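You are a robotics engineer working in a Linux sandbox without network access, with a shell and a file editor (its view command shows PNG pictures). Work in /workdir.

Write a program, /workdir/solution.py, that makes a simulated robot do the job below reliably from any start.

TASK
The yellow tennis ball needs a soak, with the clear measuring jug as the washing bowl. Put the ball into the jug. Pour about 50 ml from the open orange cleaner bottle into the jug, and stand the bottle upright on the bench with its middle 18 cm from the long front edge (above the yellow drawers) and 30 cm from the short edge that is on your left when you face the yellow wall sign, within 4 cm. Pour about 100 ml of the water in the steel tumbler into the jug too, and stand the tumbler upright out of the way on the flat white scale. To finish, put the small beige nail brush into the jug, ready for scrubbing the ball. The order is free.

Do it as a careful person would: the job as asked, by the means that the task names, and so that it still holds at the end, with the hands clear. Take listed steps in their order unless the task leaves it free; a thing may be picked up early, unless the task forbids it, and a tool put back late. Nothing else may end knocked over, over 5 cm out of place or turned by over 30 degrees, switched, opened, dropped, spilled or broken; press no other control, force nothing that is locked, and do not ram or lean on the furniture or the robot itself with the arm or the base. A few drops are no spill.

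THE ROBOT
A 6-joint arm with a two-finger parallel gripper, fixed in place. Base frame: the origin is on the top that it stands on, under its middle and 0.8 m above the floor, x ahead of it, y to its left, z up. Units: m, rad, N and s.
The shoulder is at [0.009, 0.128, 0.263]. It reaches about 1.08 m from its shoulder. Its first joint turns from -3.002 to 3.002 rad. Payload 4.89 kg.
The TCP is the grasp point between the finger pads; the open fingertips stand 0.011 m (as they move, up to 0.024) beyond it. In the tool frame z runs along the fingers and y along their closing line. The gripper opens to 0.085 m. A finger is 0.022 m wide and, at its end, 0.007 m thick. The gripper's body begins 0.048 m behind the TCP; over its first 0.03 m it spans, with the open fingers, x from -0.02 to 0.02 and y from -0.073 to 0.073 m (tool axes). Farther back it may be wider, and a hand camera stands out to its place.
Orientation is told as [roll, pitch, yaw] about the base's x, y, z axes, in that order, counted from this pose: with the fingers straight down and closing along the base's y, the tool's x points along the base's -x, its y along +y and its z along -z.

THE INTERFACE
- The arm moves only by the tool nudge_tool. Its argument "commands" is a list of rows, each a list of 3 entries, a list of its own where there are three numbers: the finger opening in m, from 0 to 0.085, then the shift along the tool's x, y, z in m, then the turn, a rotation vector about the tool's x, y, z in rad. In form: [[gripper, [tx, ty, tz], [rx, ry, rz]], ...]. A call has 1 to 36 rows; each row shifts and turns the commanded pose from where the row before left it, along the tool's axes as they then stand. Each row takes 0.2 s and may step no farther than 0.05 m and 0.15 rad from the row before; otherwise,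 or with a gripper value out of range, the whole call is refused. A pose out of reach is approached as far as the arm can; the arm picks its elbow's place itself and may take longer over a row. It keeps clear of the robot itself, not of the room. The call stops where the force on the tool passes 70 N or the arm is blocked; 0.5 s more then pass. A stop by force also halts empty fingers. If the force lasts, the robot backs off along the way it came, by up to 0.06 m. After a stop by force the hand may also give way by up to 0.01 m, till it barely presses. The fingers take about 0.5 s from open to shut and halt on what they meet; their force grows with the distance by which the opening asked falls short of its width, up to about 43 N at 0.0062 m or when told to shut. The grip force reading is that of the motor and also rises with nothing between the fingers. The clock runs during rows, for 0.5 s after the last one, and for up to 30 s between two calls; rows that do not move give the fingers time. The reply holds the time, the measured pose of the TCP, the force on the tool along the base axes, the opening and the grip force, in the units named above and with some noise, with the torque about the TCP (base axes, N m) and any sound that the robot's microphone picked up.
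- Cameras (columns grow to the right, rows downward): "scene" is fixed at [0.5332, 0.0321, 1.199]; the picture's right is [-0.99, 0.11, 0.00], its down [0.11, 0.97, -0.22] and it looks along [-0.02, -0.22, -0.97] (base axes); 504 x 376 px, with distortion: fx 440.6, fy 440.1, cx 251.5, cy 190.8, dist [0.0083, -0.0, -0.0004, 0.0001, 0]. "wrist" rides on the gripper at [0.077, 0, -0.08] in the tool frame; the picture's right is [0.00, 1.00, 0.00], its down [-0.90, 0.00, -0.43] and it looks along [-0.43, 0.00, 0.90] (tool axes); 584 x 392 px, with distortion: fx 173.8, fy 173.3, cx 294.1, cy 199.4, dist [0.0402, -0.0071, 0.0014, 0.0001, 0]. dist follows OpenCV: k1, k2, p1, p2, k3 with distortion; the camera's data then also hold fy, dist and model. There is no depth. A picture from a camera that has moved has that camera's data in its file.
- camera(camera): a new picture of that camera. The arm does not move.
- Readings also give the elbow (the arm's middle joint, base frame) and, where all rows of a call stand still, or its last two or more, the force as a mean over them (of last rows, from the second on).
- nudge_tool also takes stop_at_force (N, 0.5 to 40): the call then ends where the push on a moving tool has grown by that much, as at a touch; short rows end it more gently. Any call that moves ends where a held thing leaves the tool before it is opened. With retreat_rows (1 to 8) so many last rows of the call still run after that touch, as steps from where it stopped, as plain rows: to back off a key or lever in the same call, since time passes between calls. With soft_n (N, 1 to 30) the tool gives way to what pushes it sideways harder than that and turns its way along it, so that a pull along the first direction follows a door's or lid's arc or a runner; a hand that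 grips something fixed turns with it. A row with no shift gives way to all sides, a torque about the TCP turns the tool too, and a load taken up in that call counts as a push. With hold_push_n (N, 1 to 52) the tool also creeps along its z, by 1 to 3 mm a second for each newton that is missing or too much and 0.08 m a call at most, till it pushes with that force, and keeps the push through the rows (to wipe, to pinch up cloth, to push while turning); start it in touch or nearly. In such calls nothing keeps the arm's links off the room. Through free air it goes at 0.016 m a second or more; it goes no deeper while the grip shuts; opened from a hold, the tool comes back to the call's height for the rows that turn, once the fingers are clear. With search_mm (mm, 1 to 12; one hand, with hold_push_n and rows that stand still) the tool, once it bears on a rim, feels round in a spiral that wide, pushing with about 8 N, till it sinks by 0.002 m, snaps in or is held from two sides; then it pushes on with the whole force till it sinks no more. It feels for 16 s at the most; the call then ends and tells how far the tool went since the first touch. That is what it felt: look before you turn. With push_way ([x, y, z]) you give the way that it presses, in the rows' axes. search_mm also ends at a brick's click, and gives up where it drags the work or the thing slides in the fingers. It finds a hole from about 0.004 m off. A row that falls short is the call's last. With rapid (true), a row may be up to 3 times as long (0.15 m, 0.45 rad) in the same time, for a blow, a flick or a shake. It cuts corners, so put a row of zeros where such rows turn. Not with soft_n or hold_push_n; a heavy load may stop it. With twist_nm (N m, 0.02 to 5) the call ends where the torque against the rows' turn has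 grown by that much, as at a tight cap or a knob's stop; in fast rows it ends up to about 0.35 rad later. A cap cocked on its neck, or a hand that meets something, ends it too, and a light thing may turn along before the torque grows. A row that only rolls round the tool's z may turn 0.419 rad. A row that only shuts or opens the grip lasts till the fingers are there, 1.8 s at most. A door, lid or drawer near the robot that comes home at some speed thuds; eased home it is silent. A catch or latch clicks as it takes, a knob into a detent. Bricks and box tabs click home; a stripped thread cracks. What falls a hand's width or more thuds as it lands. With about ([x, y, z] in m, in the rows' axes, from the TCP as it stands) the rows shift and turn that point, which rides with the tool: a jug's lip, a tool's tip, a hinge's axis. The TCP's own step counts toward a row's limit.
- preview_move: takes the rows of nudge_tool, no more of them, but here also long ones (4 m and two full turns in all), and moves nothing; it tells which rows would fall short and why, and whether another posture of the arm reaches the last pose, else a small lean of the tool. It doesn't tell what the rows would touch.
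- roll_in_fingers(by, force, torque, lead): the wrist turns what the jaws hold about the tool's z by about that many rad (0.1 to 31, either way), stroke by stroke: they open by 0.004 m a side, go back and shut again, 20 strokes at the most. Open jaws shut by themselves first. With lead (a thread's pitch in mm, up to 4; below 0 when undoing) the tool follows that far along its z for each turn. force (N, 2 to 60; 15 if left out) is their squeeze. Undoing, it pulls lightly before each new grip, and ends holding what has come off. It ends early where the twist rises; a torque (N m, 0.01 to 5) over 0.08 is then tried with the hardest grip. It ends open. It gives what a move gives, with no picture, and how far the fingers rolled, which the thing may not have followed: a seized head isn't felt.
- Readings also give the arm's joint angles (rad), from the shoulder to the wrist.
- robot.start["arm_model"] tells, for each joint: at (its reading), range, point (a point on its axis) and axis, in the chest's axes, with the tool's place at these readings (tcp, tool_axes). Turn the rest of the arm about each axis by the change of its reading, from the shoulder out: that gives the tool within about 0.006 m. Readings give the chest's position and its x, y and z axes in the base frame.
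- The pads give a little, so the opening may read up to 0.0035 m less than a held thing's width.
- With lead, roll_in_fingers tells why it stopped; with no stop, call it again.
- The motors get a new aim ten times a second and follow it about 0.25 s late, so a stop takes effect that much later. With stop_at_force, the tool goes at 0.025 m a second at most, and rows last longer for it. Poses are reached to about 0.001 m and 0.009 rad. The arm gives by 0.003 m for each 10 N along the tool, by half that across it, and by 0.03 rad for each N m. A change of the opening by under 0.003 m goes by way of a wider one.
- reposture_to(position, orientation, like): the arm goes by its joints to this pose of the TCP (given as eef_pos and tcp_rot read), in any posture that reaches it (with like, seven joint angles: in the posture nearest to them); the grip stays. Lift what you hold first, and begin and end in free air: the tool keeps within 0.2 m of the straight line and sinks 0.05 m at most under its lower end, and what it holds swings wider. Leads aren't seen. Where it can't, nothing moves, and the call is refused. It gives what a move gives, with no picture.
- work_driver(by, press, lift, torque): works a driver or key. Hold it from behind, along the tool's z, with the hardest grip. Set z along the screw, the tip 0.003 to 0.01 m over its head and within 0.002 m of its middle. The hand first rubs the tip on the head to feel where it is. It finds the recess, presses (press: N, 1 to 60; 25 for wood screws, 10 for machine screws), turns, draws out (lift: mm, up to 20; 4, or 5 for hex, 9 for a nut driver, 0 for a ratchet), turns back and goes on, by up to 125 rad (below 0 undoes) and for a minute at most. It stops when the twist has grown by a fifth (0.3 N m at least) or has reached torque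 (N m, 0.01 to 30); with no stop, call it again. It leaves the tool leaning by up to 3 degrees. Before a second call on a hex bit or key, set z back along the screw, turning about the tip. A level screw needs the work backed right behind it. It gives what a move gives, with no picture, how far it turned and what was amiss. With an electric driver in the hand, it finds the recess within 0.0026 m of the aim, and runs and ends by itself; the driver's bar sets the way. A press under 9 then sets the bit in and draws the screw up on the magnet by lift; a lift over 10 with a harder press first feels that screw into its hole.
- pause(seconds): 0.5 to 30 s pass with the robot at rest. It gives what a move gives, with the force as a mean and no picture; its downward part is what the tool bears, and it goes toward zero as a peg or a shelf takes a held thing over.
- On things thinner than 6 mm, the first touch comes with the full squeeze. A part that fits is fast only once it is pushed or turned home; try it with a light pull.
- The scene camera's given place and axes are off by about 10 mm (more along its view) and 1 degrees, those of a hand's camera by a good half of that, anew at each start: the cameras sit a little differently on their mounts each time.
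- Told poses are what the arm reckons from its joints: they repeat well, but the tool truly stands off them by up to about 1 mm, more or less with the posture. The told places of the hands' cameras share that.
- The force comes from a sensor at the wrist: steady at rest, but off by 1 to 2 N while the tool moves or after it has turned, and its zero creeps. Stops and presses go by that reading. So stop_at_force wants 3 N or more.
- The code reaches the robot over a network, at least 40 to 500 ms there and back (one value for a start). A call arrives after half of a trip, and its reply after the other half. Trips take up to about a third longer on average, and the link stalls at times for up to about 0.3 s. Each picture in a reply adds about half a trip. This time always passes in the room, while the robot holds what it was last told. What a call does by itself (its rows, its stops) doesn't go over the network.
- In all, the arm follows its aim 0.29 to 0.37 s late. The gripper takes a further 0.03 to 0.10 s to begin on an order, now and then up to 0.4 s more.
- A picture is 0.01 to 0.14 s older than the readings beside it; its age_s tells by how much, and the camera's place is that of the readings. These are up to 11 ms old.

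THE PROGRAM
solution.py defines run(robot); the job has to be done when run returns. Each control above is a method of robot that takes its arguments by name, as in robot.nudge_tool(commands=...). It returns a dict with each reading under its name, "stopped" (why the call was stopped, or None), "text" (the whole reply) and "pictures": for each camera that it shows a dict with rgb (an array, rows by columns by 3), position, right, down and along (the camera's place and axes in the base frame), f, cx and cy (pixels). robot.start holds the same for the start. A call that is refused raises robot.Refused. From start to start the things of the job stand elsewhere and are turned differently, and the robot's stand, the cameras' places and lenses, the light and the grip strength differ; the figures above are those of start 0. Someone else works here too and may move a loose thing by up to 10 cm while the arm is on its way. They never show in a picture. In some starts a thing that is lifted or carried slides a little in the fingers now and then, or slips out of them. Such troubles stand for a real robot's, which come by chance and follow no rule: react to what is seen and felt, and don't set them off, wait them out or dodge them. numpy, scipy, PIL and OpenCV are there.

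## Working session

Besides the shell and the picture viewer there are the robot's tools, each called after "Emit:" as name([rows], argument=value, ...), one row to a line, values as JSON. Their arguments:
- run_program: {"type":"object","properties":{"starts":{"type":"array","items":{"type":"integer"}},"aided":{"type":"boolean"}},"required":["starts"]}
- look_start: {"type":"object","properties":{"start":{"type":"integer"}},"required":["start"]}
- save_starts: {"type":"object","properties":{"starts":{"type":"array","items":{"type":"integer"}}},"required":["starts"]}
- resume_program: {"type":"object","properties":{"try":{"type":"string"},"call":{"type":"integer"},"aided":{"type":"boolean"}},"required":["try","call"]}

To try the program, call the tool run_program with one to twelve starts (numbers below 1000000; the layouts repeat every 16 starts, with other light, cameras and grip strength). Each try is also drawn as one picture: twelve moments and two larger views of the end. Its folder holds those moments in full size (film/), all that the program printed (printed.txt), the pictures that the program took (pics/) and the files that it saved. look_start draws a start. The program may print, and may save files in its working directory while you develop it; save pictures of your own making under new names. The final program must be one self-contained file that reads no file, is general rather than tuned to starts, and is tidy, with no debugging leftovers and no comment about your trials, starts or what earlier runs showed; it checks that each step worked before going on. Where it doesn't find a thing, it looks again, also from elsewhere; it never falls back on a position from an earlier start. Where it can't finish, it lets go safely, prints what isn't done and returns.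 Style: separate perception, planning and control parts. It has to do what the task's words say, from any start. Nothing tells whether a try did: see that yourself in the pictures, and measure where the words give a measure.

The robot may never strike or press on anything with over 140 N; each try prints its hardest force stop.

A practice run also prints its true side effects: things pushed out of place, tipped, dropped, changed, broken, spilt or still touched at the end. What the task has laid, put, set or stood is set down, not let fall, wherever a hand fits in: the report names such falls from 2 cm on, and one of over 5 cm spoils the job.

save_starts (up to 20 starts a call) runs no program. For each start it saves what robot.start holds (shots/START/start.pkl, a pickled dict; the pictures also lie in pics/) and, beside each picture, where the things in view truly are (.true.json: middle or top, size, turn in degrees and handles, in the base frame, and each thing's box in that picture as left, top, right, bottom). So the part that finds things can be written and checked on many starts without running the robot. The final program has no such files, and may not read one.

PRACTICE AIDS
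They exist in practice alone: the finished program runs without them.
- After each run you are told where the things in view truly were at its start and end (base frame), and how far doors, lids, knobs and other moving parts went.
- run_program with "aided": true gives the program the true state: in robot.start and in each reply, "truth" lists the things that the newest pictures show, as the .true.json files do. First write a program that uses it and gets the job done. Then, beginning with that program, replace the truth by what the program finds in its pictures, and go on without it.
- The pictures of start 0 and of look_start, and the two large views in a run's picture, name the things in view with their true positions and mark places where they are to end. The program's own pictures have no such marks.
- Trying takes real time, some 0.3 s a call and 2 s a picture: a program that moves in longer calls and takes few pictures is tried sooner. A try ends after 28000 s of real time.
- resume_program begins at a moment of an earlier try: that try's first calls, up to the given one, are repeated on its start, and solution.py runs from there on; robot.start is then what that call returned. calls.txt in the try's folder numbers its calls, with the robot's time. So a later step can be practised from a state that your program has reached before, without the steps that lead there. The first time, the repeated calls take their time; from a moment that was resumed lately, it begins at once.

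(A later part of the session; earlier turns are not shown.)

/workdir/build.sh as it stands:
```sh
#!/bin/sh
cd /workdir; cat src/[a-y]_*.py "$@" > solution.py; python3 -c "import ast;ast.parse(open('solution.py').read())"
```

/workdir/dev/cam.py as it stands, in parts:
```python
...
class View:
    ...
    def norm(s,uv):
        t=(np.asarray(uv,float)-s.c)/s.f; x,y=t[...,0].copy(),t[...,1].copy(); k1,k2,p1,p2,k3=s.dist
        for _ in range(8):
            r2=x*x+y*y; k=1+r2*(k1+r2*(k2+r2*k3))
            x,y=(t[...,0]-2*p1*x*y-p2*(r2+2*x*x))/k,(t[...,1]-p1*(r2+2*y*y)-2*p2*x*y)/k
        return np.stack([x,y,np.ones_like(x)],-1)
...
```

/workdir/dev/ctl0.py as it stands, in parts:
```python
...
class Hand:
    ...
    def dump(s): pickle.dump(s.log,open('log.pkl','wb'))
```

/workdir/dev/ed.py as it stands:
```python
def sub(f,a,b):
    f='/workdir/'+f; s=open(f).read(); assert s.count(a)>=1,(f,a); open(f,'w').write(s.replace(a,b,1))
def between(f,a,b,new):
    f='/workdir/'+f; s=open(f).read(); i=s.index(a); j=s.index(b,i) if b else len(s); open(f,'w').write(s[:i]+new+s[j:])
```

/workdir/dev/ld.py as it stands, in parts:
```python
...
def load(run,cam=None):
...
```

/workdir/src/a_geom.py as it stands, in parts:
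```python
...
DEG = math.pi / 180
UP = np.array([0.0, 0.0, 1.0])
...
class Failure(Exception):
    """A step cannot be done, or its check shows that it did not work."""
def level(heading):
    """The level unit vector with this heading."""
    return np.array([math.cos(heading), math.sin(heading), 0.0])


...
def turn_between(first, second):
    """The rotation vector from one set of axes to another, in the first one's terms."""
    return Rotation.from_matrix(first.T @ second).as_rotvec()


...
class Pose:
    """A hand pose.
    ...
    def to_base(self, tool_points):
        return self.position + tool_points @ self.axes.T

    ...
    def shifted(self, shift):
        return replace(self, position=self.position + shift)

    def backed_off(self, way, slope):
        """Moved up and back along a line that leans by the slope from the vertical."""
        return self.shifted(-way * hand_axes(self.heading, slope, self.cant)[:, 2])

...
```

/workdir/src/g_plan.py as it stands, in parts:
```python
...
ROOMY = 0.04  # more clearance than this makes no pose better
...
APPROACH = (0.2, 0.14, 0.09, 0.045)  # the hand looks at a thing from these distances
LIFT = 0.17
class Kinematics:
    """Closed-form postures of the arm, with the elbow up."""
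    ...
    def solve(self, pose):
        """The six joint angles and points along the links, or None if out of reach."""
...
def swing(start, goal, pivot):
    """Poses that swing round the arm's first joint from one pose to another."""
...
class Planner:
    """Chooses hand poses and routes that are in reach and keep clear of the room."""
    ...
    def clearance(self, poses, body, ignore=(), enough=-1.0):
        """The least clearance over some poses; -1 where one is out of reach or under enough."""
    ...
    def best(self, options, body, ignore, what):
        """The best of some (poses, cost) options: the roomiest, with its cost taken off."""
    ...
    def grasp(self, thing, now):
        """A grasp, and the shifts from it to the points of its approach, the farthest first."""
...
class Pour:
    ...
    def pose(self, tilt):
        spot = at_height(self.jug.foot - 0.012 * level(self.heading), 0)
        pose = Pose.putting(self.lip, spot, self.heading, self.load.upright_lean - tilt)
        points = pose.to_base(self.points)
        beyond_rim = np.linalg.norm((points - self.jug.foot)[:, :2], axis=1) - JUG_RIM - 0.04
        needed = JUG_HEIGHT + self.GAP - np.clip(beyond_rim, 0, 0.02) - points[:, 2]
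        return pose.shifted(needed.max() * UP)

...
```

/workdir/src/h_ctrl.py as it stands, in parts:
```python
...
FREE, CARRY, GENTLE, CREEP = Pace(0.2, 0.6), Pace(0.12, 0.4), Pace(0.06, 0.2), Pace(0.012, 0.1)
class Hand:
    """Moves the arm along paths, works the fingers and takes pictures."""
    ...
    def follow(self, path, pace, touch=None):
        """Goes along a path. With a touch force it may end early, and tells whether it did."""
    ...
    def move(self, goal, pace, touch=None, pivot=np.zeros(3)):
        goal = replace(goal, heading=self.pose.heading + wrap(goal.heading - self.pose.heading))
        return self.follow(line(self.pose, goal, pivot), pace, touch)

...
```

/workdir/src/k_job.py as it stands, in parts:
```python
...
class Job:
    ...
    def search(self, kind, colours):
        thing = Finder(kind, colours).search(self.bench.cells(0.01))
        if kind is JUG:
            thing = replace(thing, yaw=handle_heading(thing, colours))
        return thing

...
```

```bash
cd /workdir && python3 - <<'E'
exec(open('/workdir/dev/ed.py').read())
f='src/g_plan.py'
between(f,'    def best(','    def effort','''    def best(self, options, body, ignore, what):
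        """The best of some (poses, cost) options: the roomiest, with its cost taken off."""
        rooms, worths = [-0.008, 0.015, ROOMY], [-0.054, 0.015, ROOMY]
        winner, top = None, -1.0
        for poses, cost in sorted(options, key=lambda option: option[1]):
            if ROOMY - cost <= top:
                break
            room = self.clearance(poses, body, ignore, np.interp(top + cost, worths, rooms))
            if room > -1 and np.interp(room, rooms, worths) - cost > top:
                winner, top = poses, np.interp(room, rooms, worths) - cost
        if winner is None:
            raise Failure(f"there is no room to {what}")
        return winner

''')
between(f,'        for slope in {min','    def grasp(','''        for slope, share in product({min(pose.lean, 35 * DEG), pose.lean / 3}, (1.0, 0.7)):
            poses = [pose.backed_off(share * way, slope) for way in (0,) + APPROACH + (0.02,)]
            poses += [pose.shifted(rise * UP) for rise in (0.05, 0.1, LIFT)]
            yield poses, cost + 0.015 * (min(pose.lean, 35 * DEG) - slope) + 0.02 * (1 - share)

''')
E
python3 dev/t_plan.py | cut -c1-170; ./build.sh dev/wrap.py
```

```text
t0 |bo 270 58 0 7 c33 p270 0.34 s 60 c46 0.34 |tu  70 35 0 0 c40 p 70 0.27 s-30 c45 0.39 |ba   0 45 0 0 c45 r 20 0.21 |br 105  0 0 20 c36 r110 0.23 3s
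t1 |bo 102 58 0 7 c25 p100 0.34 s340 c21 0.34 |tu 330 35 0 0 c44 p330 0.27 s300 c40 0.27 |ba 230  0 0 0 c41 r230 0.21 |br 259  0 0 0 c45 r260 0.20 2s
t2 |bo 215 58 0 7 c24 p230 0.34 s280 c40 0.34 |tu 280 35 0 0 c48 p280 0.27 s210 c43 0.30 |ba 200  0 0 0 c43 r200 0.21 |br 200 15 24 20 c13 r200 0.21 2s
t3 |bo 192 58 0 7 c13 p250 0.34 s 60 c46 0.34 |tu 100 35 0 0 c42 p100 0.27 s-20 c32 0.27 |ba  20  0 0 0 c43 r 20 0.21 |br   6 15 -24 20 c 1 r 20 0.24 2s
t4 |bo 197 58 0 7 c21 p240 0.32 s 60 c49 0.31 |tu 240 35 0 0 c40 p240 0.27 s220 c43 0.30 |ba 220  0 0 0 c46 r220 0.21 |br 128 30 0 0 c42 r130 0.20 2s
t5 |bo 298 58 0 7 c41 p300 0.34 s 60 c46 0.34 |tu  60 35 0 0 c41 p 60 0.27 s-30 c43 0.27 |ba 270 45 0 0 c40 r270 0.21 |br 227 30 0 0 c51 r230 0.20 2s
t6 |bo 211 58 0 7 c24 p240 0.32 s 70 c57 0.31 |tu 230 35 0 0 c40 p230 0.27 s190 c33 0.30 |ba 190  0 0 0 c41 r190 0.21 |br 207  0 0 0 c52 r210 0.20 2s
t7 |bo 183 58 0 7 c24 p250 0.34 s 60 c49 0.34 |tu 110 35 0 0 c45 p110 0.27 s210 c43 0.30 |ba 210  0 0 0 c43 r210 0.21 |br 125  0 0 0 c49 r130 0.20 2s
t8 |bo 286 58 0 7 c33 p290 0.34 s280 c40 0.34 |tu 280 35 0 0 c48 p280 0.27 s260 c46 0.27 |ba 260  0 0 0 c50 r260 0.21 |br 272 45 0 0 c46 r270 0.20 2s
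t9 |bo  90 58 0 7 c40 p 90 0.34 s 60 c48 0.34 |tu 110 35 0 0 c47 p110 0.27 s210 c43 0.27 |ba 230  0 0 0 c44 r230 0.21 |br 217  0 0 0 c51 r220 0.20 2s
10 |bo 270 58 0 7 c33 p270 0.34 s280 c46 0.34 |tu 280 35 0 0 c48 p280 0.27 s190 c29 0.27 |ba 190  0 0 0 c41 r190 0.21 |br 274 45 0 20 c45 r270 0.23 3s
11 |bo 284 58 0 7 c43 p280 0.34 s 60 c41 0.34 |tu  70 35 0 0 c42 p 70 0.27 s-30 c40 0.27 |ba  30  0 0 0 c42 r 30 0.21 |br 174  0 0 0 c40 r170 0.20 2s
13 |bo 270 58 0 7 c20 p270 0.34 s 60 c49 0.34 |tu 250 35 0 0 c19 p250 0.27 s250 c46 0.27 |ba 250  0 0 0 c41 r250 0.21 |br 227  0 0 0 c52 r230 0.20 2s
14 |bo 270 58 0 7 c33 p270 0.34 s280 c45 0.34 |tu 280 35 0 0 c48 p280 0.27 s250 c43 0.30 |ba 310  0 0 0 c17 r310 0.21 |br 225  0 0 0 c44 r220 0.20 2s
15 |bo 235 58 0 7 c17 p230 0.34 s280 c40 0.34 |tu 280 35 0 0 c48 p280 0.27 s260 c41 0.27 |ba 260  0 0 0 c46 r260 0.21 |br 246 45 0 0 c44 r250 0.20 2s
```

Emit:
run_program(starts=[0,2,3,7], aided=true)

```text
start 0: the program ran to its end; ended at 399 s after 207 calls; force stops 0; side effects: none; picture: runs/015_start0/film.png
truly, at the start (base frame, m): tennis ball middle [0.648, 0.029, 0.033], turned 97.0 degrees; measuring jug middle [0.77, -0.035, 0.073], turned 90.0 degrees; cleaner bottle middle [0.6, -0.08, 0.124], turned 90.0 degrees; cleaning bench top top [0.58, -0.24, 0.0], turned 90.0 degrees; steel tumbler middle [0.375, 0.022, 0.053], turned -170.0 degrees; kitchen scale pan top [0.4, -0.518, 0.018], turned -180.0 degrees; nail brush middle [0.505, -0.083, 0.017], turned 105.0 degrees
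truly, at the end (base frame, m): tennis ball middle [0.77, -0.053, 0.037], turned 99.0 degrees; measuring jug middle [0.77, -0.035, 0.073], turned 90.0 degrees; cleaner bottle middle [0.978, -0.043, 0.124], turned -118.0 degrees; cleaning bench top top [0.58, -0.24, 0.0], turned 90.0 degrees; steel tumbler middle [0.404, -0.508, 0.071], turned 80.0 degrees; nail brush middle [0.782, -0.048, 0.086], turned 106.0 degrees; drawn wet wipe middle [0.742, -0.225, 0.012], its own corners [[0.76, -0.233, 0.001], [0.734, -0.197, 0.0], [0.754, -0.276, 0.001], [0.797, -0.239, 0.0]], 19% lying open; short five kilo dumbbell middle [0.52, -0.26, 0.073], turned -180.0 degrees; sponge middle [0.75, -0.38, 0.016]; middle bench drawer middle [0.59, -0.03, -0.14], slid to 0.0 (shut 0.0, open 0.36)
truly, parts that move: kitchen scale tare button slides from 0 (shut) to 2 (open) mm: -0 at the start, -0 to -0 on the way, -0 at the end; bench wipes pack lid turns from 0 (shut) to 150 (open) degrees: -0 at the start, -0 to -0 on the way, -0 at the end; spray bottle trigger turns from 0 (shut) to 20 (open) degrees: -0 at the start, -0 to -0 on the way, -0 at the end; middle bench drawer slides from 0 (shut) to 360 (open) mm: 0 at the start, 0 to 0 on the way, 0 at the end; left bench drawer slides from 0 (shut) to 360 (open) mm: 0 at the start, 0 to 0 on the way, 0 at the end; right bench drawer slides from 0 (shut) to 360 (open) mm: 0 at the start, 0 to 0 on the way, 0 at the end; dial turns from 0 (shut) to 355 (open) degrees: 0 at the start, 0 to 0 on the way, 0 at the end

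start 2: the program ran to its end; ended at 349 s after 205 calls; force stops 0; side effects: none; picture: runs/015_start2/film.png
truly, at the start (base frame, m): tennis ball middle [0.576, 0.041, 0.033], turned -76.0 degrees; measuring jug middle [0.72, -0.035, 0.073], turned 90.0 degrees; cleaner bottle middle [0.544, -0.066, 0.124], turned 35.0 degrees; cleaning bench top top [0.53, -0.24, 0.0], turned 90.0 degrees; steel tumbler middle [0.371, 0.016, 0.053], turned -174.0 degrees; kitchen scale pan top [0.35, -0.518, 0.018], turned -180.0 degrees; nail brush middle [0.422, -0.098, 0.017], turned 20.0 degrees; spray bottle trigger middle [0.67, -0.483, 0.225], turned to -0.0 degrees (shut 0.0, open 20.0); short five kilo dumbbell middle [0.47, -0.26, 0.073], turned -180.0 degrees; surface spray bottle middle [0.67, -0.52, 0.135], turned -90.0 degrees; sponge middle [0.7, -0.38, 0.016]; drawn wet wipe middle [0.693, -0.226, 0.013], its own corners [[0.71, -0.233, 0.0], [0.684, -0.197, 0.001], [0.708, -0.276, 0.002], [0.747, -0.239, 0.0]], 19% lying open
truly, at the end (base frame, m): tennis ball middle [0.713, -0.06, 0.037], turned -72.0 degrees; measuring jug middle [0.72, -0.035, 0.073], turned 90.0 degrees; cleaner bottle middle [0.931, -0.069, 0.124], turned 97.0 degrees; steel tumbler middle [0.349, -0.501, 0.071], turned 166.0 degrees; kitchen scale pan top [0.35, -0.518, 0.018], turned -180.0 degrees; nail brush middle [0.715, -0.038, 0.083], turned 12.0 degrees; drawn wet wipe middle [0.693, -0.226, 0.013], its own corners [[0.71, -0.233, 0.0], [0.684, -0.197, 0.001], [0.708, -0.276, 0.002], [0.747, -0.239, 0.0]], 19% lying open; short five kilo dumbbell middle [0.47, -0.26, 0.073], turned -180.0 degrees; sponge middle [0.7, -0.38, 0.016]; middle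 bench drawer middle [0.54, -0.03, -0.14], slid to 0.0 (shut 0.0, open 0.36)
truly, parts that move: spray bottle trigger turns from 0 (shut) to 20 (open) degrees: -0 at the start, -0 to -0 on the way, -0 at the end; kitchen scale tare button slides from 0 (shut) to 2 (open) mm: -0 at the start, -0 to -0 on the way, -0 at the end; middle bench drawer slides from 0 (shut) to 360 (open) mm: 0 at the start, 0 to 0 on the way, 0 at the end; left bench drawer slides from 0 (shut) to 360 (open) mm: 0 at the start, 0 to 0 on the way, 0 at the end; right bench drawer slides from 0 (shut) to 360 (open) mm: 0 at the start, 0 to 0 on the way, 0 at the end; dial turns from 0 (shut) to 355 (open) degrees: 0 at the start, 0 to 0 on the way, 0 at the end

start 3: the program ran to its end; ended at 193 s after 117 calls; force stops 0; side effects: steel tumbler is still touched; picture: runs/015_start3/film.png
truly, at the start (base frame, m): tennis ball middle [0.524, 0.03, 0.033], turned -57.0 degrees; measuring jug middle [0.768, -0.033, 0.073], turned -94.0 degrees; cleaner bottle middle [0.611, -0.071, 0.124], turned 12.0 degrees; cleaning bench top top [0.58, -0.24, 0.0], turned 90.0 degrees; steel tumbler middle [0.282, 0.054, 0.053], turned 116.0 degrees; kitchen scale pan top [0.4, -0.518, 0.018], turned -180.0 degrees; nail brush middle [0.477, -0.103, 0.017], turned 6.0 degrees; spray bottle trigger middle [0.72, -0.483, 0.225], turned to -0.0 degrees (shut 0.0, open 20.0); short five kilo dumbbell middle [0.52, -0.26, 0.073], turned -180.0 degrees
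truly, at the end (base frame, m): tennis ball middle [0.524, 0.03, 0.033], turned -57.0 degrees; measuring jug middle [0.768, -0.033, 0.073], turned -94.0 degrees; cleaner bottle middle [0.979, -0.044, 0.124], turned 51.0 degrees; cleaning bench top top [0.58, -0.24, 0.0], turned 90.0 degrees; steel tumbler middle [0.281, 0.054, 0.159], turned 116.0 degrees; kitchen scale pan top [0.4, -0.518, 0.018], turned -180.0 degrees; nail brush middle [0.477, -0.103, 0.017], turned 6.0 degrees; short two and a half kilo dumbbell middle [0.28, -0.26, 0.059], turned -180.0 degrees; right bench drawer middle [0.177, -0.03, -0.14], slid to 0.0 (shut 0.0, open 0.36); short five kilo dumbbell middle [0.52, -0.26, 0.073], turned -180.0 degrees; wipes pack middle [0.03, -0.245, 0.024], turned -180.0 degrees
truly, parts that move: spray bottle trigger turns from 0 (shut) to 20 (open) degrees: -0 at the start, -0 to -0 on the way, -0 at the end; kitchen scale tare button slides from 0 (shut) to 2 (open) mm: -0 at the start, -0 to -0 on the way, -0 at the end; dial turns from 0 (shut) to 355 (open) degrees: 0 at the start, 0 to 0 on the way, 0 at the end; bench wipes pack lid turns from 0 (shut) to 150 (open) degrees: -0 at the start, -0 to -0 on the way, -0 at the end; middle bench drawer slides from 0 (shut) to 360 (open) mm: 0 at the start, 0 to 0 on the way, 0 at the end; left bench drawer slides from 0 (shut) to 360 (open) mm: 0 at the start, 0 to 0 on the way, 0 at the end; right bench drawer slides from 0 (shut) to 360 (open) mm: 0 at the start, 0 to 0 on the way, 0 at the end
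", line 1328, in pick
    hand.move(grasp.shifted(LIFT * UP), GENTLE)
    ~~~~~~~~~^^^^^^^^^^^^^^^^^^^^^^^^^^^^^^^^^^
  File "solution.py", line 1189, in move
    return self.follow(line(self.pose, goal, pivot), pace, touch)
           ~~~~~~~~~~~^^^^^^^^^^^^^^^^^^^^^^^^^^^^^^^^^^^^^^^^^^^
  File "solution.py", line 1184, in follow
    raise Blocked(stopped)
<run_path>.Blocked: the arm fell short

start 7: the program ran to its end; ended at 431 s after 208 calls; force stops 0; side effects: none; picture: runs/015_start7/film.png
truly, at the start (base frame, m): tennis ball middle [0.618, 0.057, 0.033], turned 105.0 degrees; measuring jug middle [0.776, -0.036, 0.073], turned -76.0 degrees; cleaner bottle middle [0.584, -0.083, 0.124], turned -177.0 degrees; cleaning bench top top [0.58, -0.24, 0.0], turned 90.0 degrees; steel tumbler middle [0.33, -0.041, 0.053], turned -42.0 degrees; kitchen scale pan top [0.4, -0.518, 0.018], turned -180.0 degrees; nail brush middle [0.474, -0.046, 0.017], turned 125.0 degrees
truly, at the end (base frame, m): tennis ball middle [0.773, -0.021, 0.037], turned 105.0 degrees; measuring jug middle [0.776, -0.036, 0.073], turned -76.0 degrees; cleaner bottle middle [0.981, -0.038, 0.124], turned 59.0 degrees; cleaning bench top top [0.58, -0.24, 0.0], turned 90.0 degrees; steel tumbler middle [0.399, -0.5, 0.071], turned 18.0 degrees; kitchen scale pan top [0.4, -0.518, 0.018], turned 180.0 degrees; nail brush middle [0.775, -0.025, 0.087], turned 129.0 degrees; drawn wet wipe middle [0.743, -0.226, 0.013], its own corners [[0.76, -0.233, 0.0], [0.733, -0.197, 0.001], [0.758, -0.276, 0.002], [0.797, -0.239, 0.0]], 19% lying open; short five kilo dumbbell middle [0.52, -0.26, 0.073], turned -180.0 degrees; sponge middle [0.75, -0.38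, 0.016]; middle bench drawer middle [0.59, -0.03, -0.14], slid to 0.0 (shut 0.0, open 0.36)
truly, parts that move: kitchen scale tare button slides from 0 (shut) to 2 (open) mm: -0 at the start, -0 to -0 on the way, -0 at the end; bench wipes pack lid turns from 0 (shut) to 150 (open) degrees: -0 at the start, -0 to -0 on the way, -0 at the end; spray bottle trigger turns from 0 (shut) to 20 (open) degrees: -0 at the start, -0 to -0 on the way, -0 at the end; middle bench drawer slides from 0 (shut) to 360 (open) mm: 0 at the start, 0 to 0 on the way, 0 at the end; left bench drawer slides from 0 (shut) to 360 (open) mm: 0 at the start, 0 to 0 on the way, 0 at the end; dial turns from 0 (shut) to 355 (open) degrees: 0 at the start, 0 to 0 on the way, 0 at the end
```

```bash
cd /workdir; cat runs/015_start0/notes.txt | cut -c1-150; tail -22 runs/015_start3/notes.txt | cut -c1-150; tail -3 runs/015_start3/calls.txt | cut -c1-600
```

```text
 40.4 #10 found bottle [598.8 -80.7] 87.5 0.485
 40.4 #10 found jug [769.6 -50.3] 90 0.586
 40.4 #10 found tumbler [374.2  22. ] 0 0.401
 40.4 #10 found scale [ 399.9 -506. ] 89.7 0.462
 40.4 #10 found ball [647.4  28.4] 0 0.652
 40.4 #10 found brush [504.8 -84.3] 105 0.603
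 40.4 #10 grasp bottle 268 58
 50.7 #11 recheck bottle [0.3 1.9] 3.46 0.423
 53.7 #12 recheck bottle [0.2 1.6] 4.07 0.412
 56.7 #13 recheck bottle [0. 1.] 3.56 0.348
 60.3 #14 recheck bottle [-0.3  0.2] 1.41 0.297
 66.0 #15 width 0.0615 42.9
 74.3 #18 pour 270 [np.float64(0.286), np.float64(0.252), np.float64(0.223), np.float64(0.21), np.float64(0.206), np.float64(0.203), np.float64(0.201)
 88.7 #19 recheck jug [-0.3  0.3] 0 0.282
 91.8 #20 recheck jug [ 0.  -0.1] 0 0.274
 94.7 #21 recheck jug [0. 0.] 0 0
 97.1 #22 recheck jug [0. 0.] 0 0
 99.6 #23 recheck jug [0. 0.] 0 0
101.8 #24 recheck jug [0. 0.] 0 0
104.1 #25 recheck jug [0. 0.] 0 0
106.3 #26 recheck jug [0. 0.] 0 0
108.6 #27 recheck jug [0. 0.] 0 0
110.9 #28 recheck jug [0. 0.] 0 0
113.1 #29 recheck jug [0. 0.] 0 0
115.4 #30 recheck jug [0. 0.] 0 0
117.6 #31 recheck jug [0. 0.] 0 0
120.0 #32 recheck jug [0. 0.] 0 0
122.2 #33 recheck jug [0. 0.] 0 0
124.5 #34 recheck jug [0. 0.] 0 0
126.8 #35 recheck jug [0. 0.] 0 0
129.0 #36 recheck jug [0. 0.] 0 0
131.5 #37 recheck jug [0. 0.] 0 0
133.8 #38 recheck jug [0. 0.] 0 0
136.0 #39 recheck jug [0. 0.] 0 0
138.2 #40 recheck jug [0. 0.] 0 0
140.7 #41 recheck jug [0. 0.] 0 0
143.2 #42 recheck jug [0. 0.] 0 0
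146.4 #43 recheck jug [0.8 5.3] 0 0.283
154.7 #44 recheck jug [0. 0.] 0 0
154.7 #44 stand 60
186.2 #45 touch True [-0.2 -0.7  1.7]
193.1 #46 recheck bottle [-0.5  0.9] 4.59 0.496
193.1 #46 grasp tumbler 70 35
198.2 #47 recheck tumbler [ 0.8 -2.4] 0 0.45
201.3 #48 recheck tumbler [ 1.2 -1.1] 0 0.521
204.3 #49 recheck tumbler [-0.1 -0.8] 0 0.555
207.9 #50 recheck tumbler [ 0.8 -1. ] 0 0.41
213.6 #51 width 0.0659 41.4
222.1 #54 pour 70 [np.float64(0.261), np.float64(0.252), np.float64(0.24), np.float64(0.213), np.float64(0.201), np.float64(0.188), np.float64(0.188),
234.9 #55 recheck jug [ 0.  -1.5] 0 0.374
237.9 #56 recheck jug [ 0.6 -1.2] 0 0.432
241.0 #57 recheck jug [ 1.1 -1.3] 0 0.358
244.3 #58 recheck jug [ 0.6 -0.9] 0 0.442
247.1 #59 recheck jug [ 0.5 -1.1] 0 0.384
249.9 #60 recheck jug [1.4 0.7] 0 0.322
252.4 #61 recheck jug [ 0.7 -0.7] 0 0.396
254.6 #62 recheck jug [ 1.2 -0.4] 0 0.455
259.2 #63 recheck jug [0.4 0.7] 0 0.307
262.2 #64 recheck jug [ 0.5 -1.6] 0 0.398
267.1 #65 recheck jug [ 1.1 -4.9] 0 0
267.1 #65 stand -40
286.4 #66 touch True [0.6 0.  0.5]
293.2 #67 recheck tumbler [ 1.7 -2.4] 0 0.307
293.2 #67 grasp ball 20 30
298.5 #68 recheck ball [-0.3 -1.2] 0 0.644
301.6 #69 recheck ball [-0.2 -0.6] 0 0.65
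304.6 #70 recheck ball [ 0.1 -0. ] 0 0.636
308.1 #71 recheck ball [ 0.1 -0.1] 0 0.629
314.5 #72 width 0.0521 8.6
328.1 #76 recheck jug [-0.1 -1. ] 0 0.276
331.6 #77 recheck jug [-0.6 -1.1] 0 0.293
335.7 #77 in jug False
346.1 #78 grasp brush 105 0
350.7 #79 recheck brush [-0.   0.2] -0.13 0.672
353.9 #80 recheck brush [0.6 0.3] -0.202 0.665
357.1 #81 recheck brush [0.6 0.1] -0.0648 0.64
360.6 #82 recheck brush [ 0.8 -0.2] 0.0303 0.533
366.3 #83 width 0.0357 42.8
381.0 #87 recheck jug [0.  0.1] 0 0.313
384.4 #88 recheck jug [ 1.1 -0.7] 0 0.326
388.2 #88 in jug False
182.2 #50 recheck tumbler [ 0.2 -1.1] 0 0.534
187.0 #51 width 0.0668 39.1
193.0 #53 Traceback (most recent call last):
  File "solution.py", line 1433, in run
    try: _run(_Spy(robot))
         ~~~~^^^^^^^^^^^^^
  File "solution.py", line 1402, in run
    Job(robot).run()
    ~~~~~~~~~~~~~~^^
  File "solution.py", line 1389, in run
    self.pick(TUMBLER)
    ~~~~~~~~~^^^^^^^^^
  File "solution.py", line 1328, in pick
    hand.move(grasp.shifted(LIFT * UP), GENTLE)
    ~~~~~~~~~^^^^^^^^^^^^^^^^^^^^^^^^^^^^^^^^^^
  File "solution.py", line 1189, in move
    return self.follow(line(self.pose, goal, pivot), pace, touch)
           ~~~~~~~~~~~^^^^^^^^^^^^^^^^^^^^^^^^^^^^^^^^^^^^^^^^^^^
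  File "solution.py", line 1184, in follow
    raise Blocked(stopped)
<run_path>.Blocked: the arm fell short

115 190.3 s nudge_tool
116 190.4 s camera
117 193.0 s nudge_tool
```

View /workdir/runs/015_start3/film.png

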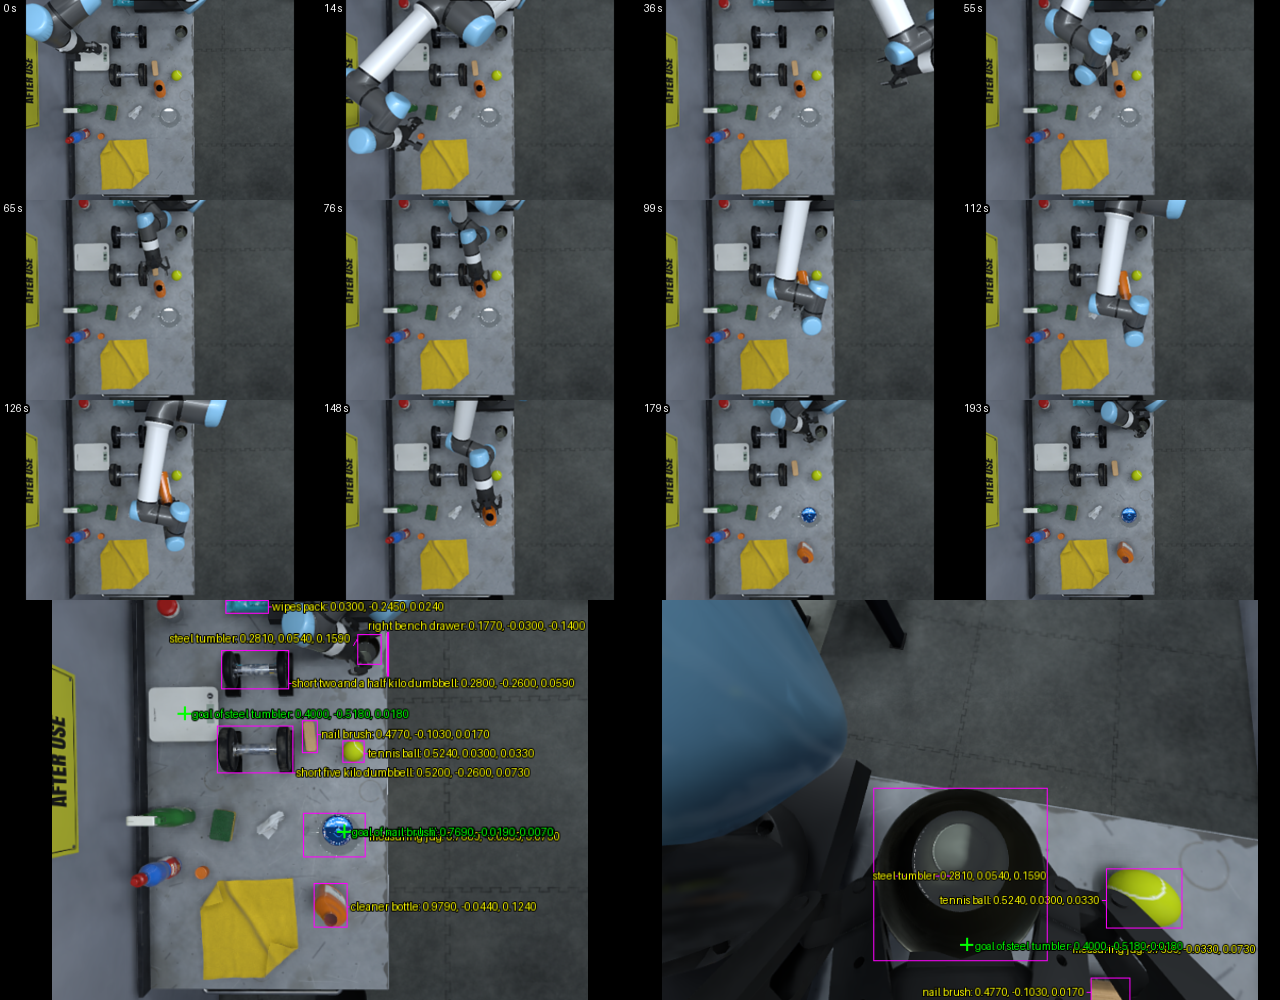

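```bash
cd /workdir && cat > dev/x1.py <<'E'

def run(robot):
    kin=Kinematics(dict(robot.start,**{k:v for k,v in _S0.items() if k not in robot.start})); h=Hand(robot,kin)
    print(robot.start['joint angles'])
    def prev(poses):
        rows,p,a=[],h.position,h.axes
        for q in poses:
            rows.append([0.0,((q.position-p)@a).tolist(),turn_between(a,q.axes).tolist()]); p,a=q.position,q.axes
        return robot.preview_move(commands=rows)
    r=prev([h.pose.shifted(z*UP) for z in np.arange(0.02,0.2,0.02)]); print({k:v for k,v in r.items() if k not in('pictures','truth')})
    r=prev([h.pose.shifted(z*UP) for z in (0.01,0.02)]); print({k:v for k,v in r.items() if k not in('pictures','truth')})
    h.opening=0
    try: h.move(h.pose.shifted(.15*UP),GENTLE)
    except Failure as e: print(h.reading['text'])
E
python3 - <<'E'
import pickle
s=pickle.load(open('/workdir/shots/0/start.pkl','rb'))
open('/workdir/dev/s0.py','w').write('\n_S0=%r\n'%{k:s[k] for k in('arm_model','chest position')})
E
./build.sh dev/s0.py dev/x1.py
```

```text
(no output)
```

Emit:
resume_program(try="015_start3", call=115)

```text
start 3: the program ran to its end; ended at 193 s after 3 calls; force stops 0; side effects: steel tumbler is still touched; picture: runs/016_start3/film.png
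truly, at the start (base frame, m): tennis ball middle [0.524, 0.03, 0.033], turned -57.0 degrees; measuring jug middle [0.768, -0.033, 0.073], turned -94.0 degrees; cleaner bottle middle [0.611, -0.071, 0.124], turned 12.0 degrees; cleaning bench top top [0.58, -0.24, 0.0], turned 90.0 degrees; steel tumbler middle [0.282, 0.054, 0.053], turned 116.0 degrees; kitchen scale pan top [0.4, -0.518, 0.018], turned -180.0 degrees; nail brush middle [0.477, -0.103, 0.017], turned 6.0 degrees; spray bottle trigger middle [0.72, -0.483, 0.225], turned to -0.0 degrees (shut 0.0, open 20.0); short five kilo dumbbell middle [0.52, -0.26, 0.073], turned -180.0 degrees
truly, at the end (base frame, m): tennis ball middle [0.524, 0.03, 0.033], turned -57.0 degrees; measuring jug middle [0.768, -0.033, 0.073], turned -94.0 degrees; cleaner bottle middle [0.979, -0.044, 0.124], turned 51.0 degrees; cleaning bench top top [0.58, -0.24, 0.0], turned 90.0 degrees; steel tumbler middle [0.282, 0.054, 0.16], turned 116.0 degrees; kitchen scale pan top [0.4, -0.518, 0.018], turned -180.0 degrees; nail brush middle [0.477, -0.103, 0.017], turned 6.0 degrees; short two and a half kilo dumbbell middle [0.28, -0.26, 0.059], turned -180.0 degrees; right bench drawer middle [0.177, -0.03, -0.14], slid to 0.0 (shut 0.0, open 0.36); short five kilo dumbbell middle [0.52, -0.26, 0.073], turned -180.0 degrees; wipes pack middle [0.03, -0.245, 0.024], turned -180.0 degrees
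truly, parts that move: spray bottle trigger turns from 0 (shut) to 20 (open) degrees: -0 at the start, -0 to -0 on the way, -0 at the end; kitchen scale tare button slides from 0 (shut) to 2 (open) mm: -0 at the start, -0 to -0 on the way, -0 at the end; middle bench drawer slides from 0 (shut) to 360 (open) mm: 0 at the start, 0 to 0 on the way, 0 at the end; left bench drawer slides from 0 (shut) to 360 (open) mm: 0 at the start, 0 to 0 on the way, 0 at the end; right bench drawer slides from 0 (shut) to 360 (open) mm: 0 at the start, 0 to 0 on the way, 0 at the end
[-0.862, -0.147, 0.0, 2.751, 2.058, 1.281, 0.449]
{'stopped': None, 'text': "would fall short: row 5, 6, 7, 8, 9 (row 5: the arm would meet the robot's body; short by 0.012 m and 0.0 rad; no clear posture reaches the last pose from here; it does with the tool turned by [-0.035, 0.209, 0.157] rad about the base axes)", 'would fall short': "row 5, 6, 7, 8, 9 (row 5: the arm would meet the robot's body; short by 0.012 m and 0.0 rad; no clear posture reaches the last pose from here; it does with the tool turned by [-0.035, 0.209, 0.157] rad about the base axes)"}
{'stopped': None, 'text': 'every row is in reach', 'every row is in reach': ''}
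time: 193.1
eef_pos: [0.2823, 0.0532, 0.1844]
tcp_rot: [-0.005, 0.612, -1.394]
wrist_force: [-0.3, 0.4, -2.5]
moment: [-0.02, -0.06, -0.04]
gripper_width: 0.0668
grip_force: 38.3
joint angles: [-0.86, -0.471, 0.0, 2.599, 1.581, 1.279, 0.449]
elbow: [-0.0599, 0.1511, 0.642]
out of reach, approached as far as the arm can: row 9 (row 9: the arm would meet the robot's body; short by 0.004 m and 0.0 rad)
joints allow a turn about the tool's z of: [0.0, -0.349]
chest position: [-0.0001, 0.0001, 0.263]
chest axes: [[1.0, 0.0, 0.0], [0.0, 1.0, 0.0], [0.0, 0.0, 1.0]]
```

```bash
cd /workdir && cat > dev/x1.py <<'E'

def run(robot):
    import pickle,re
    kin=Kinematics(robot.start); h=Hand(robot,kin); out=[]
    def prev(poses):
        rows,p,a=[],h.position,h.axes
        for q in poses:
            rows.append([0.07,((q.position-p)@a).tolist(),turn_between(a,q.axes).tolist()]); p,a=q.position,q.axes
        return robot.preview_move(commands=rows)['text']
    kin.ranges[2,1]=3
    for hd in (50,100,150,200,250,300):
      for lean in (0,35,58,-35):
        h.follow(swing(h.pose,Pose(np.array([.5,0,.4]),hd*DEG,lean*DEG),kin.pivot),FREE)
        for z in (0.04,0.12,0.2,0.3,0.4,0.5):
            poses=[Pose(np.array([x,0,z]),hd*DEG,lean*DEG) for x in np.arange(0.5,0.145,-0.01)]
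            out.append((hd,lean,z,prev(poses)))
    pickle.dump(out,open('prev.pkl','wb'))
E
./build.sh dev/x1.py
```

```text
(no output)
```

Emit:
run_program(starts=[0], aided=true)

```text
start 0: the program ran to its end; ended at 120 s after 168 calls; force stops 0; side effects: none; picture: runs/017_start0/film.png
truly, at the start (base frame, m): tennis ball middle [0.648, 0.029, 0.033], turned 97.0 degrees; measuring jug middle [0.77, -0.035, 0.073], turned 90.0 degrees; cleaner bottle middle [0.6, -0.08, 0.124], turned 90.0 degrees; cleaning bench top top [0.58, -0.24, 0.0], turned 90.0 degrees; steel tumbler middle [0.375, 0.022, 0.053], turned -170.0 degrees; kitchen scale pan top [0.4, -0.518, 0.018], turned -180.0 degrees; nail brush middle [0.505, -0.083, 0.017], turned 105.0 degrees
truly, at the end (base frame, m): tennis ball middle [0.648, 0.029, 0.033], turned 97.0 degrees; measuring jug middle [0.77, -0.035, 0.073], turned 90.0 degrees; cleaner bottle middle [0.6, -0.08, 0.124], turned 90.0 degrees; steel tumbler middle [0.375, 0.022, 0.053], turned -170.0 degrees; kitchen scale pan top [0.4, -0.518, 0.018], turned -180.0 degrees; nail brush middle [0.505, -0.083, 0.017], turned 105.0 degrees; short five kilo dumbbell middle [0.52, -0.26, 0.073], turned -180.0 degrees
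```

```bash
cd /workdir && cat > /tmp/q.py <<'E'
exec(open('/workdir/dev/ld.py').read())
import re
kin=Kinematics(pickle.load(open('/workdir/shots/0/start.pkl','rb'))); kin.ranges[2,1]=3.2
import types
src=open('/workdir/src/g_plan.py').read()
O=pickle.load(open('/workdir/runs/017_start0/prev.pkl','rb')); xs=np.arange(0.5,0.145,-0.01)
body=Planner.body(0.07)
def seg(p,a,b):
    t=np.clip((p-a)@(b-a)/((b-a)@(b-a)),0,1); return np.linalg.norm(p-a-t[:,None]*(b-a),axis=1)
for hd,lean,z,t in O:
    m=re.search(r'\(row (\d+): ([^;]*);',t)
    if not m: continue
    k=int(m[1])-1; p=Pose(np.array([xs[k],0,z]),hd*DEG,lean*DEG); s=kin.solve(p)
    if s is None: print(hd,lean,z,'%.2f'%xs[k],m[2][-22:],'unsolved'); continue
    j,L=s; L=L.reshape(7,4,3); side=level(j[0]+math.pi/2); H=p.to_base(body)
    col=lambda q:seg(q,kin.pivot*[1,1,0],kin.pivot+.05*UP).min()
    ua=lambda q:seg(q,kin.pivot+.138*side,L[-1,0]+.138*side).min()
    print(hd,lean,z,'%.2f'%xs[k],m[2][-22:],'el%.2f'%j[2],'col: fore %.3f w1 %.3f w2 %.3f hand %.3f | upper: w1 %.3f w2 %.3f hand %.3f'%(col(L[:,1]),col(L[:,2]),col(L[:,3]),col(H),ua(L[:,2]),ua(L[:,3]),ua(H)))
E
python3 /tmp/q.py > /tmp/o.txt; grep -c . /tmp/o.txt; grep -c unsolved /tmp/o.txt; grep -v unsolved /tmp/o.txt | cut -c1-140 | awk 'NR%2==0' | head -50; grep unsolved /tmp/o.txt | cut -d' ' -f5- | sort | uniq -c
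```

```text
123
53
50 0 0.12 0.31  meet the robot's body el2.78 col: fore 0.121 w1 0.181 w2 0.250 hand 0.191 | upper: w1 0.004 w2 0.100 hand 0.117
50 35 0.12 0.39  meet the robot's body el2.79 col: fore 0.130 w1 0.187 w2 0.263 hand 0.235 | upper: w1 0.004 w2 0.100 hand 0.118
50 58 0.12 0.39  meet the robot's body el2.79 col: fore 0.137 w1 0.192 w2 0.253 hand 0.222 | upper: w1 0.004 w2 0.100 hand 0.113
50 58 0.3 0.35  meet the robot's body el2.49 col: fore 0.218 w1 0.248 w2 0.239 hand 0.184 | upper: w1 0.004 w2 0.082 hand 0.040
50 -35 0.12 0.19  meet the robot's body el2.80 col: fore 0.117 w1 0.178 w2 0.198 hand 0.086 | upper: w1 0.004 w2 0.100 hand 0.110
50 -35 0.3 0.18  meet the robot's body el2.43 col: fore 0.241 w1 0.276 w2 0.219 hand 0.076 | upper: w1 0.004 w2 0.100 hand 0.059
100 0 0.12 0.31  meet the robot's body el2.78 col: fore 0.121 w1 0.181 w2 0.250 hand 0.180 | upper: w1 0.004 w2 0.100 hand 0.107
100 35 0.12 0.26  meet the robot's body el2.70 col: fore 0.155 w1 0.205 w2 0.232 hand 0.136 | upper: w1 0.004 w2 0.100 hand 0.034
100 35 0.3 0.27  meet the robot's body el2.32 col: fore 0.284 w1 0.314 w2 0.265 hand 0.147 | upper: w1 0.004 w2 0.092 hand 0.014
100 58 0.12 0.23  meet the robot's body el2.62 col: fore 0.203 w1 0.243 w2 0.231 hand 0.111 | upper: w1 0.004 w2 0.100 hand 0.024
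100 58 0.3 0.27  meet the robot's body el2.28 col: fore 0.307 w1 0.333 w2 0.273 hand 0.150 | upper: w1 0.004 w2 0.078 hand 0.006
100 -35 0.12 0.31  meet the robot's body el2.82 col: fore 0.128 w1 0.185 w2 0.250 hand 0.177 | upper: w1 0.004 w2 0.100 hand 0.122
150 0 0.12 0.31  meet the robot's body el2.78 col: fore 0.121 w1 0.181 w2 0.250 hand 0.149 | upper: w1 0.004 w2 0.100 hand 0.086
150 35 0.12 0.20  meet the robot's body el2.69 col: fore 0.163 w1 0.211 w2 0.220 hand 0.092 | upper: w1 0.004 w2 0.100 hand 0.036
150 35 0.3 0.20  meet the robot's body el2.32 col: fore 0.284 w1 0.314 w2 0.246 hand 0.106 | upper: w1 0.004 w2 0.091 hand 0.009
150 58 0.12 0.19  meet the robot's body el2.52 col: fore 0.242 w1 0.277 w2 0.250 hand 0.095 | upper: w1 0.004 w2 0.100 hand 0.031
150 58 0.3 0.18  meet the robot's body el2.29 col: fore 0.305 w1 0.330 w2 0.250 hand 0.085 | upper: w1 0.004 w2 0.078 hand 0.008
150 -35 0.12 0.43  meet the robot's body el2.81 col: fore 0.139 w1 0.193 w2 0.259 hand 0.227 | upper: w1 0.004 w2 0.100 hand 0.118
200 0 0.04 0.33  meet the robot's body el2.82 col: fore 0.134 w1 0.190 w2 0.270 hand 0.164 | upper: w1 0.004 w2 0.100 hand 0.119
200 35 0.04 0.19  meet the robot's body el2.80 col: fore 0.140 w1 0.194 w2 0.214 hand 0.085 | upper: w1 0.004 w2 0.100 hand 0.109
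200 35 0.2 0.18  meet the robot's body el2.60 col: fore 0.184 w1 0.228 w2 0.204 hand 0.075 | upper: w1 0.004 w2 0.100 hand 0.070
200 58 0.04 0.15  meet the robot's body el2.65 col: fore 0.199 w1 0.240 w2 0.216 hand 0.064 | upper: w1 0.004 w2 0.100 hand 0.089
200 58 0.2 0.15  meet the robot's body el2.53 col: fore 0.220 w1 0.258 w2 0.216 hand 0.064 | upper: w1 0.004 w2 0.100 hand 0.059
200 -35 0.04 0.45  meet the robot's body el2.80 col: fore 0.133 w1 0.189 w2 0.264 hand 0.235 | upper: w1 0.004 w2 0.100 hand 0.117
200 -35 0.2 0.42  meet the robot's body el2.79 col: fore 0.112 w1 0.175 w2 0.249 hand 0.205 | upper: w1 0.004 w2 0.100 hand 0.117
250 0 0.12 0.31  meet the robot's body el2.78 col: fore 0.121 w1 0.181 w2 0.250 hand 0.181 | upper: w1 0.004 w2 0.100 hand 0.118
250 35 0.12 0.24  meet the robot's body el2.78 col: fore 0.131 w1 0.187 w2 0.225 hand 0.122 | upper: w1 0.004 w2 0.100 hand 0.120
250 58 0.12 0.20  meet the robot's body el2.69 col: fore 0.178 w1 0.223 w2 0.220 hand 0.092 | upper: w1 0.004 w2 0.100 hand 0.115
250 58 0.3 0.18  meet the robot's body el2.44 col: fore 0.245 w1 0.279 w2 0.215 hand 0.073 | upper: w1 0.004 w2 0.098 hand 0.076
250 -35 0.12 0.30  meet the robot's body el2.80 col: fore 0.114 w1 0.176 w2 0.226 hand 0.157 | upper: w1 0.004 w2 0.100 hand 0.092
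250 -35 0.3 0.30  meet the robot's body el2.39 col: fore 0.253 w1 0.286 w2 0.252 hand 0.164 | upper: w1 0.004 w2 0.092 hand 0.027
300 0 0.12 0.31  meet the robot's body el2.78 col: fore 0.121 w1 0.181 w2 0.250 hand 0.185 | upper: w1 0.004 w2 0.100 hand 0.117
300 35 0.12 0.37  meet the robot's body el2.80 col: fore 0.140 w1 0.194 w2 0.269 hand 0.219 | upper: w1 0.004 w2 0.100 hand 0.121
300 58 0.04 0.38  meet the robot's body el2.62 col: fore 0.158 w1 0.207 w2 0.277 hand 0.221 | upper: w1 0.004 w2 0.100 hand 0.122
300 58 0.2 0.36  meet the robot's body el2.80 col: fore 0.140 w1 0.194 w2 0.260 hand 0.201 | upper: w1 0.004 w2 0.100 hand 0.122
     24  meet the robot's body unsolved
     11 (1 is at the shoulder) unsolved
     18 pose from this posture unsolved
```

```bash
cd /workdir && sed -i 's/L\[-1,0\]+.138/L[0,0]+.138/' /tmp/q.py && python3 /tmp/q.py | grep -v unsolved | awk '{e=substr($9,3)+0; if (e<2.765) print}' | sed "s/meet the robot's body//" | cut -c1-120
```

```text
50 58 0.2 0.36   el2.71 col: fore 0.145 w1 0.197 w2 0.230 hand 0.192 | upper: w1 0.165 w2 0.151 hand 0.076
50 58 0.3 0.35   el2.49 col: fore 0.218 w1 0.248 w2 0.239 hand 0.184 | upper: w1 0.237 w2 0.181 hand 0.085
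50 -35 0.2 0.17   el2.68 col: fore 0.148 w1 0.200 w2 0.179 hand 0.066 | upper: w1 0.176 w2 0.173 hand 0.088
50 -35 0.3 0.18   el2.43 col: fore 0.241 w1 0.276 w2 0.219 hand 0.076 | upper: w1 0.257 w2 0.236 hand 0.112
100 35 0.12 0.26   el2.70 col: fore 0.155 w1 0.205 w2 0.232 hand 0.136 | upper: w1 0.166 w2 0.178 hand 0.056
100 35 0.2 0.25   el2.57 col: fore 0.194 w1 0.236 w2 0.223 hand 0.126 | upper: w1 0.212 w2 0.177 hand 0.064
100 35 0.3 0.27   el2.32 col: fore 0.284 w1 0.314 w2 0.265 hand 0.147 | upper: w1 0.287 w2 0.245 hand 0.079
100 58 0.04 0.21   el2.69 col: fore 0.186 w1 0.230 w2 0.214 hand 0.091 | upper: w1 0.172 w2 0.217 hand 0.106
100 58 0.12 0.23   el2.62 col: fore 0.203 w1 0.243 w2 0.231 hand 0.111 | upper: w1 0.196 w2 0.190 hand 0.062
100 58 0.2 0.26   el2.47 col: fore 0.247 w1 0.281 w2 0.256 hand 0.140 | upper: w1 0.244 w2 0.207 hand 0.081
100 58 0.3 0.27   el2.28 col: fore 0.307 w1 0.333 w2 0.273 hand 0.150 | upper: w1 0.297 w2 0.241 hand 0.070
150 35 0.12 0.20   el2.69 col: fore 0.163 w1 0.211 w2 0.220 hand 0.092 | upper: w1 0.173 w2 0.185 hand 0.062
150 35 0.2 0.19   el2.56 col: fore 0.198 w1 0.239 w2 0.210 hand 0.082 | upper: w1 0.215 w2 0.184 hand 0.072
150 35 0.3 0.20   el2.32 col: fore 0.284 w1 0.314 w2 0.246 hand 0.106 | upper: w1 0.287 w2 0.243 hand 0.076
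150 58 0.04 0.16   el2.63 col: fore 0.209 w1 0.249 w2 0.221 hand 0.067 | upper: w1 0.192 w2 0.240 hand 0.123
150 58 0.12 0.19   el2.52 col: fore 0.242 w1 0.277 w2 0.250 hand 0.095 | upper: w1 0.228 w2 0.231 hand 0.103
150 58 0.2 0.18   el2.46 col: fore 0.251 w1 0.285 w2 0.240 hand 0.085 | upper: w1 0.247 w2 0.213 hand 0.086
150 58 0.3 0.18   el2.29 col: fore 0.305 w1 0.330 w2 0.250 hand 0.085 | upper: w1 0.295 w2 0.238 hand 0.067
150 -35 0.04 0.44   el2.73 col: fore 0.150 w1 0.201 w2 0.269 hand 0.236 | upper: w1 0.158 w2 0.166 hand 0.263
200 35 0.2 0.18   el2.60 col: fore 0.184 w1 0.228 w2 0.204 hand 0.075 | upper: w1 0.204 w2 0.192 hand 0.089
200 35 0.3 0.17   el2.38 col: fore 0.259 w1 0.291 w2 0.224 hand 0.085 | upper: w1 0.270 w2 0.235 hand 0.098
200 58 0.04 0.15   el2.65 col: fore 0.199 w1 0.240 w2 0.216 hand 0.064 | upper: w1 0.183 w2 0.246 hand 0.148
200 58 0.12 0.17   el2.58 col: fore 0.222 w1 0.259 w2 0.235 hand 0.083 | upper: w1 0.210 w2 0.230 hand 0.132
200 58 0.2 0.15   el2.53 col: fore 0.220 w1 0.258 w2 0.216 hand 0.064 | upper: w1 0.224 w2 0.201 hand 0.091
200 58 0.3 0.16   el2.33 col: fore 0.287 w1 0.315 w2 0.235 hand 0.074 | upper: w1 0.284 w2 0.238 hand 0.105
250 58 0.04 0.20   el2.70 col: fore 0.178 w1 0.223 w2 0.220 hand 0.092 | upper: w1 0.166 w2 0.260 hand 0.193
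250 58 0.12 0.20   el2.69 col: fore 0.178 w1 0.223 w2 0.220 hand 0.092 | upper: w1 0.171 w2 0.228 hand 0.163
250 58 0.2 0.18   el2.63 col: fore 0.182 w1 0.226 w2 0.204 hand 0.073 | upper: w1 0.193 w2 0.203 hand 0.124
250 58 0.3 0.18   el2.44 col: fore 0.245 w1 0.279 w2 0.215 hand 0.073 | upper: w1 0.254 w2 0.233 hand 0.137
250 -35 0.2 0.32   el2.61 col: fore 0.176 w1 0.221 w2 0.245 hand 0.177 | upper: w1 0.197 w2 0.188 hand 0.087
250 -35 0.3 0.30   el2.39 col: fore 0.253 w1 0.286 w2 0.252 hand 0.164 | upper: w1 0.266 w2 0.222 hand 0.080
300 58 0.04 0.38   el2.62 col: fore 0.158 w1 0.207 w2 0.277 hand 0.221 | upper: w1 0.189 w2 0.189 hand 0.237
```

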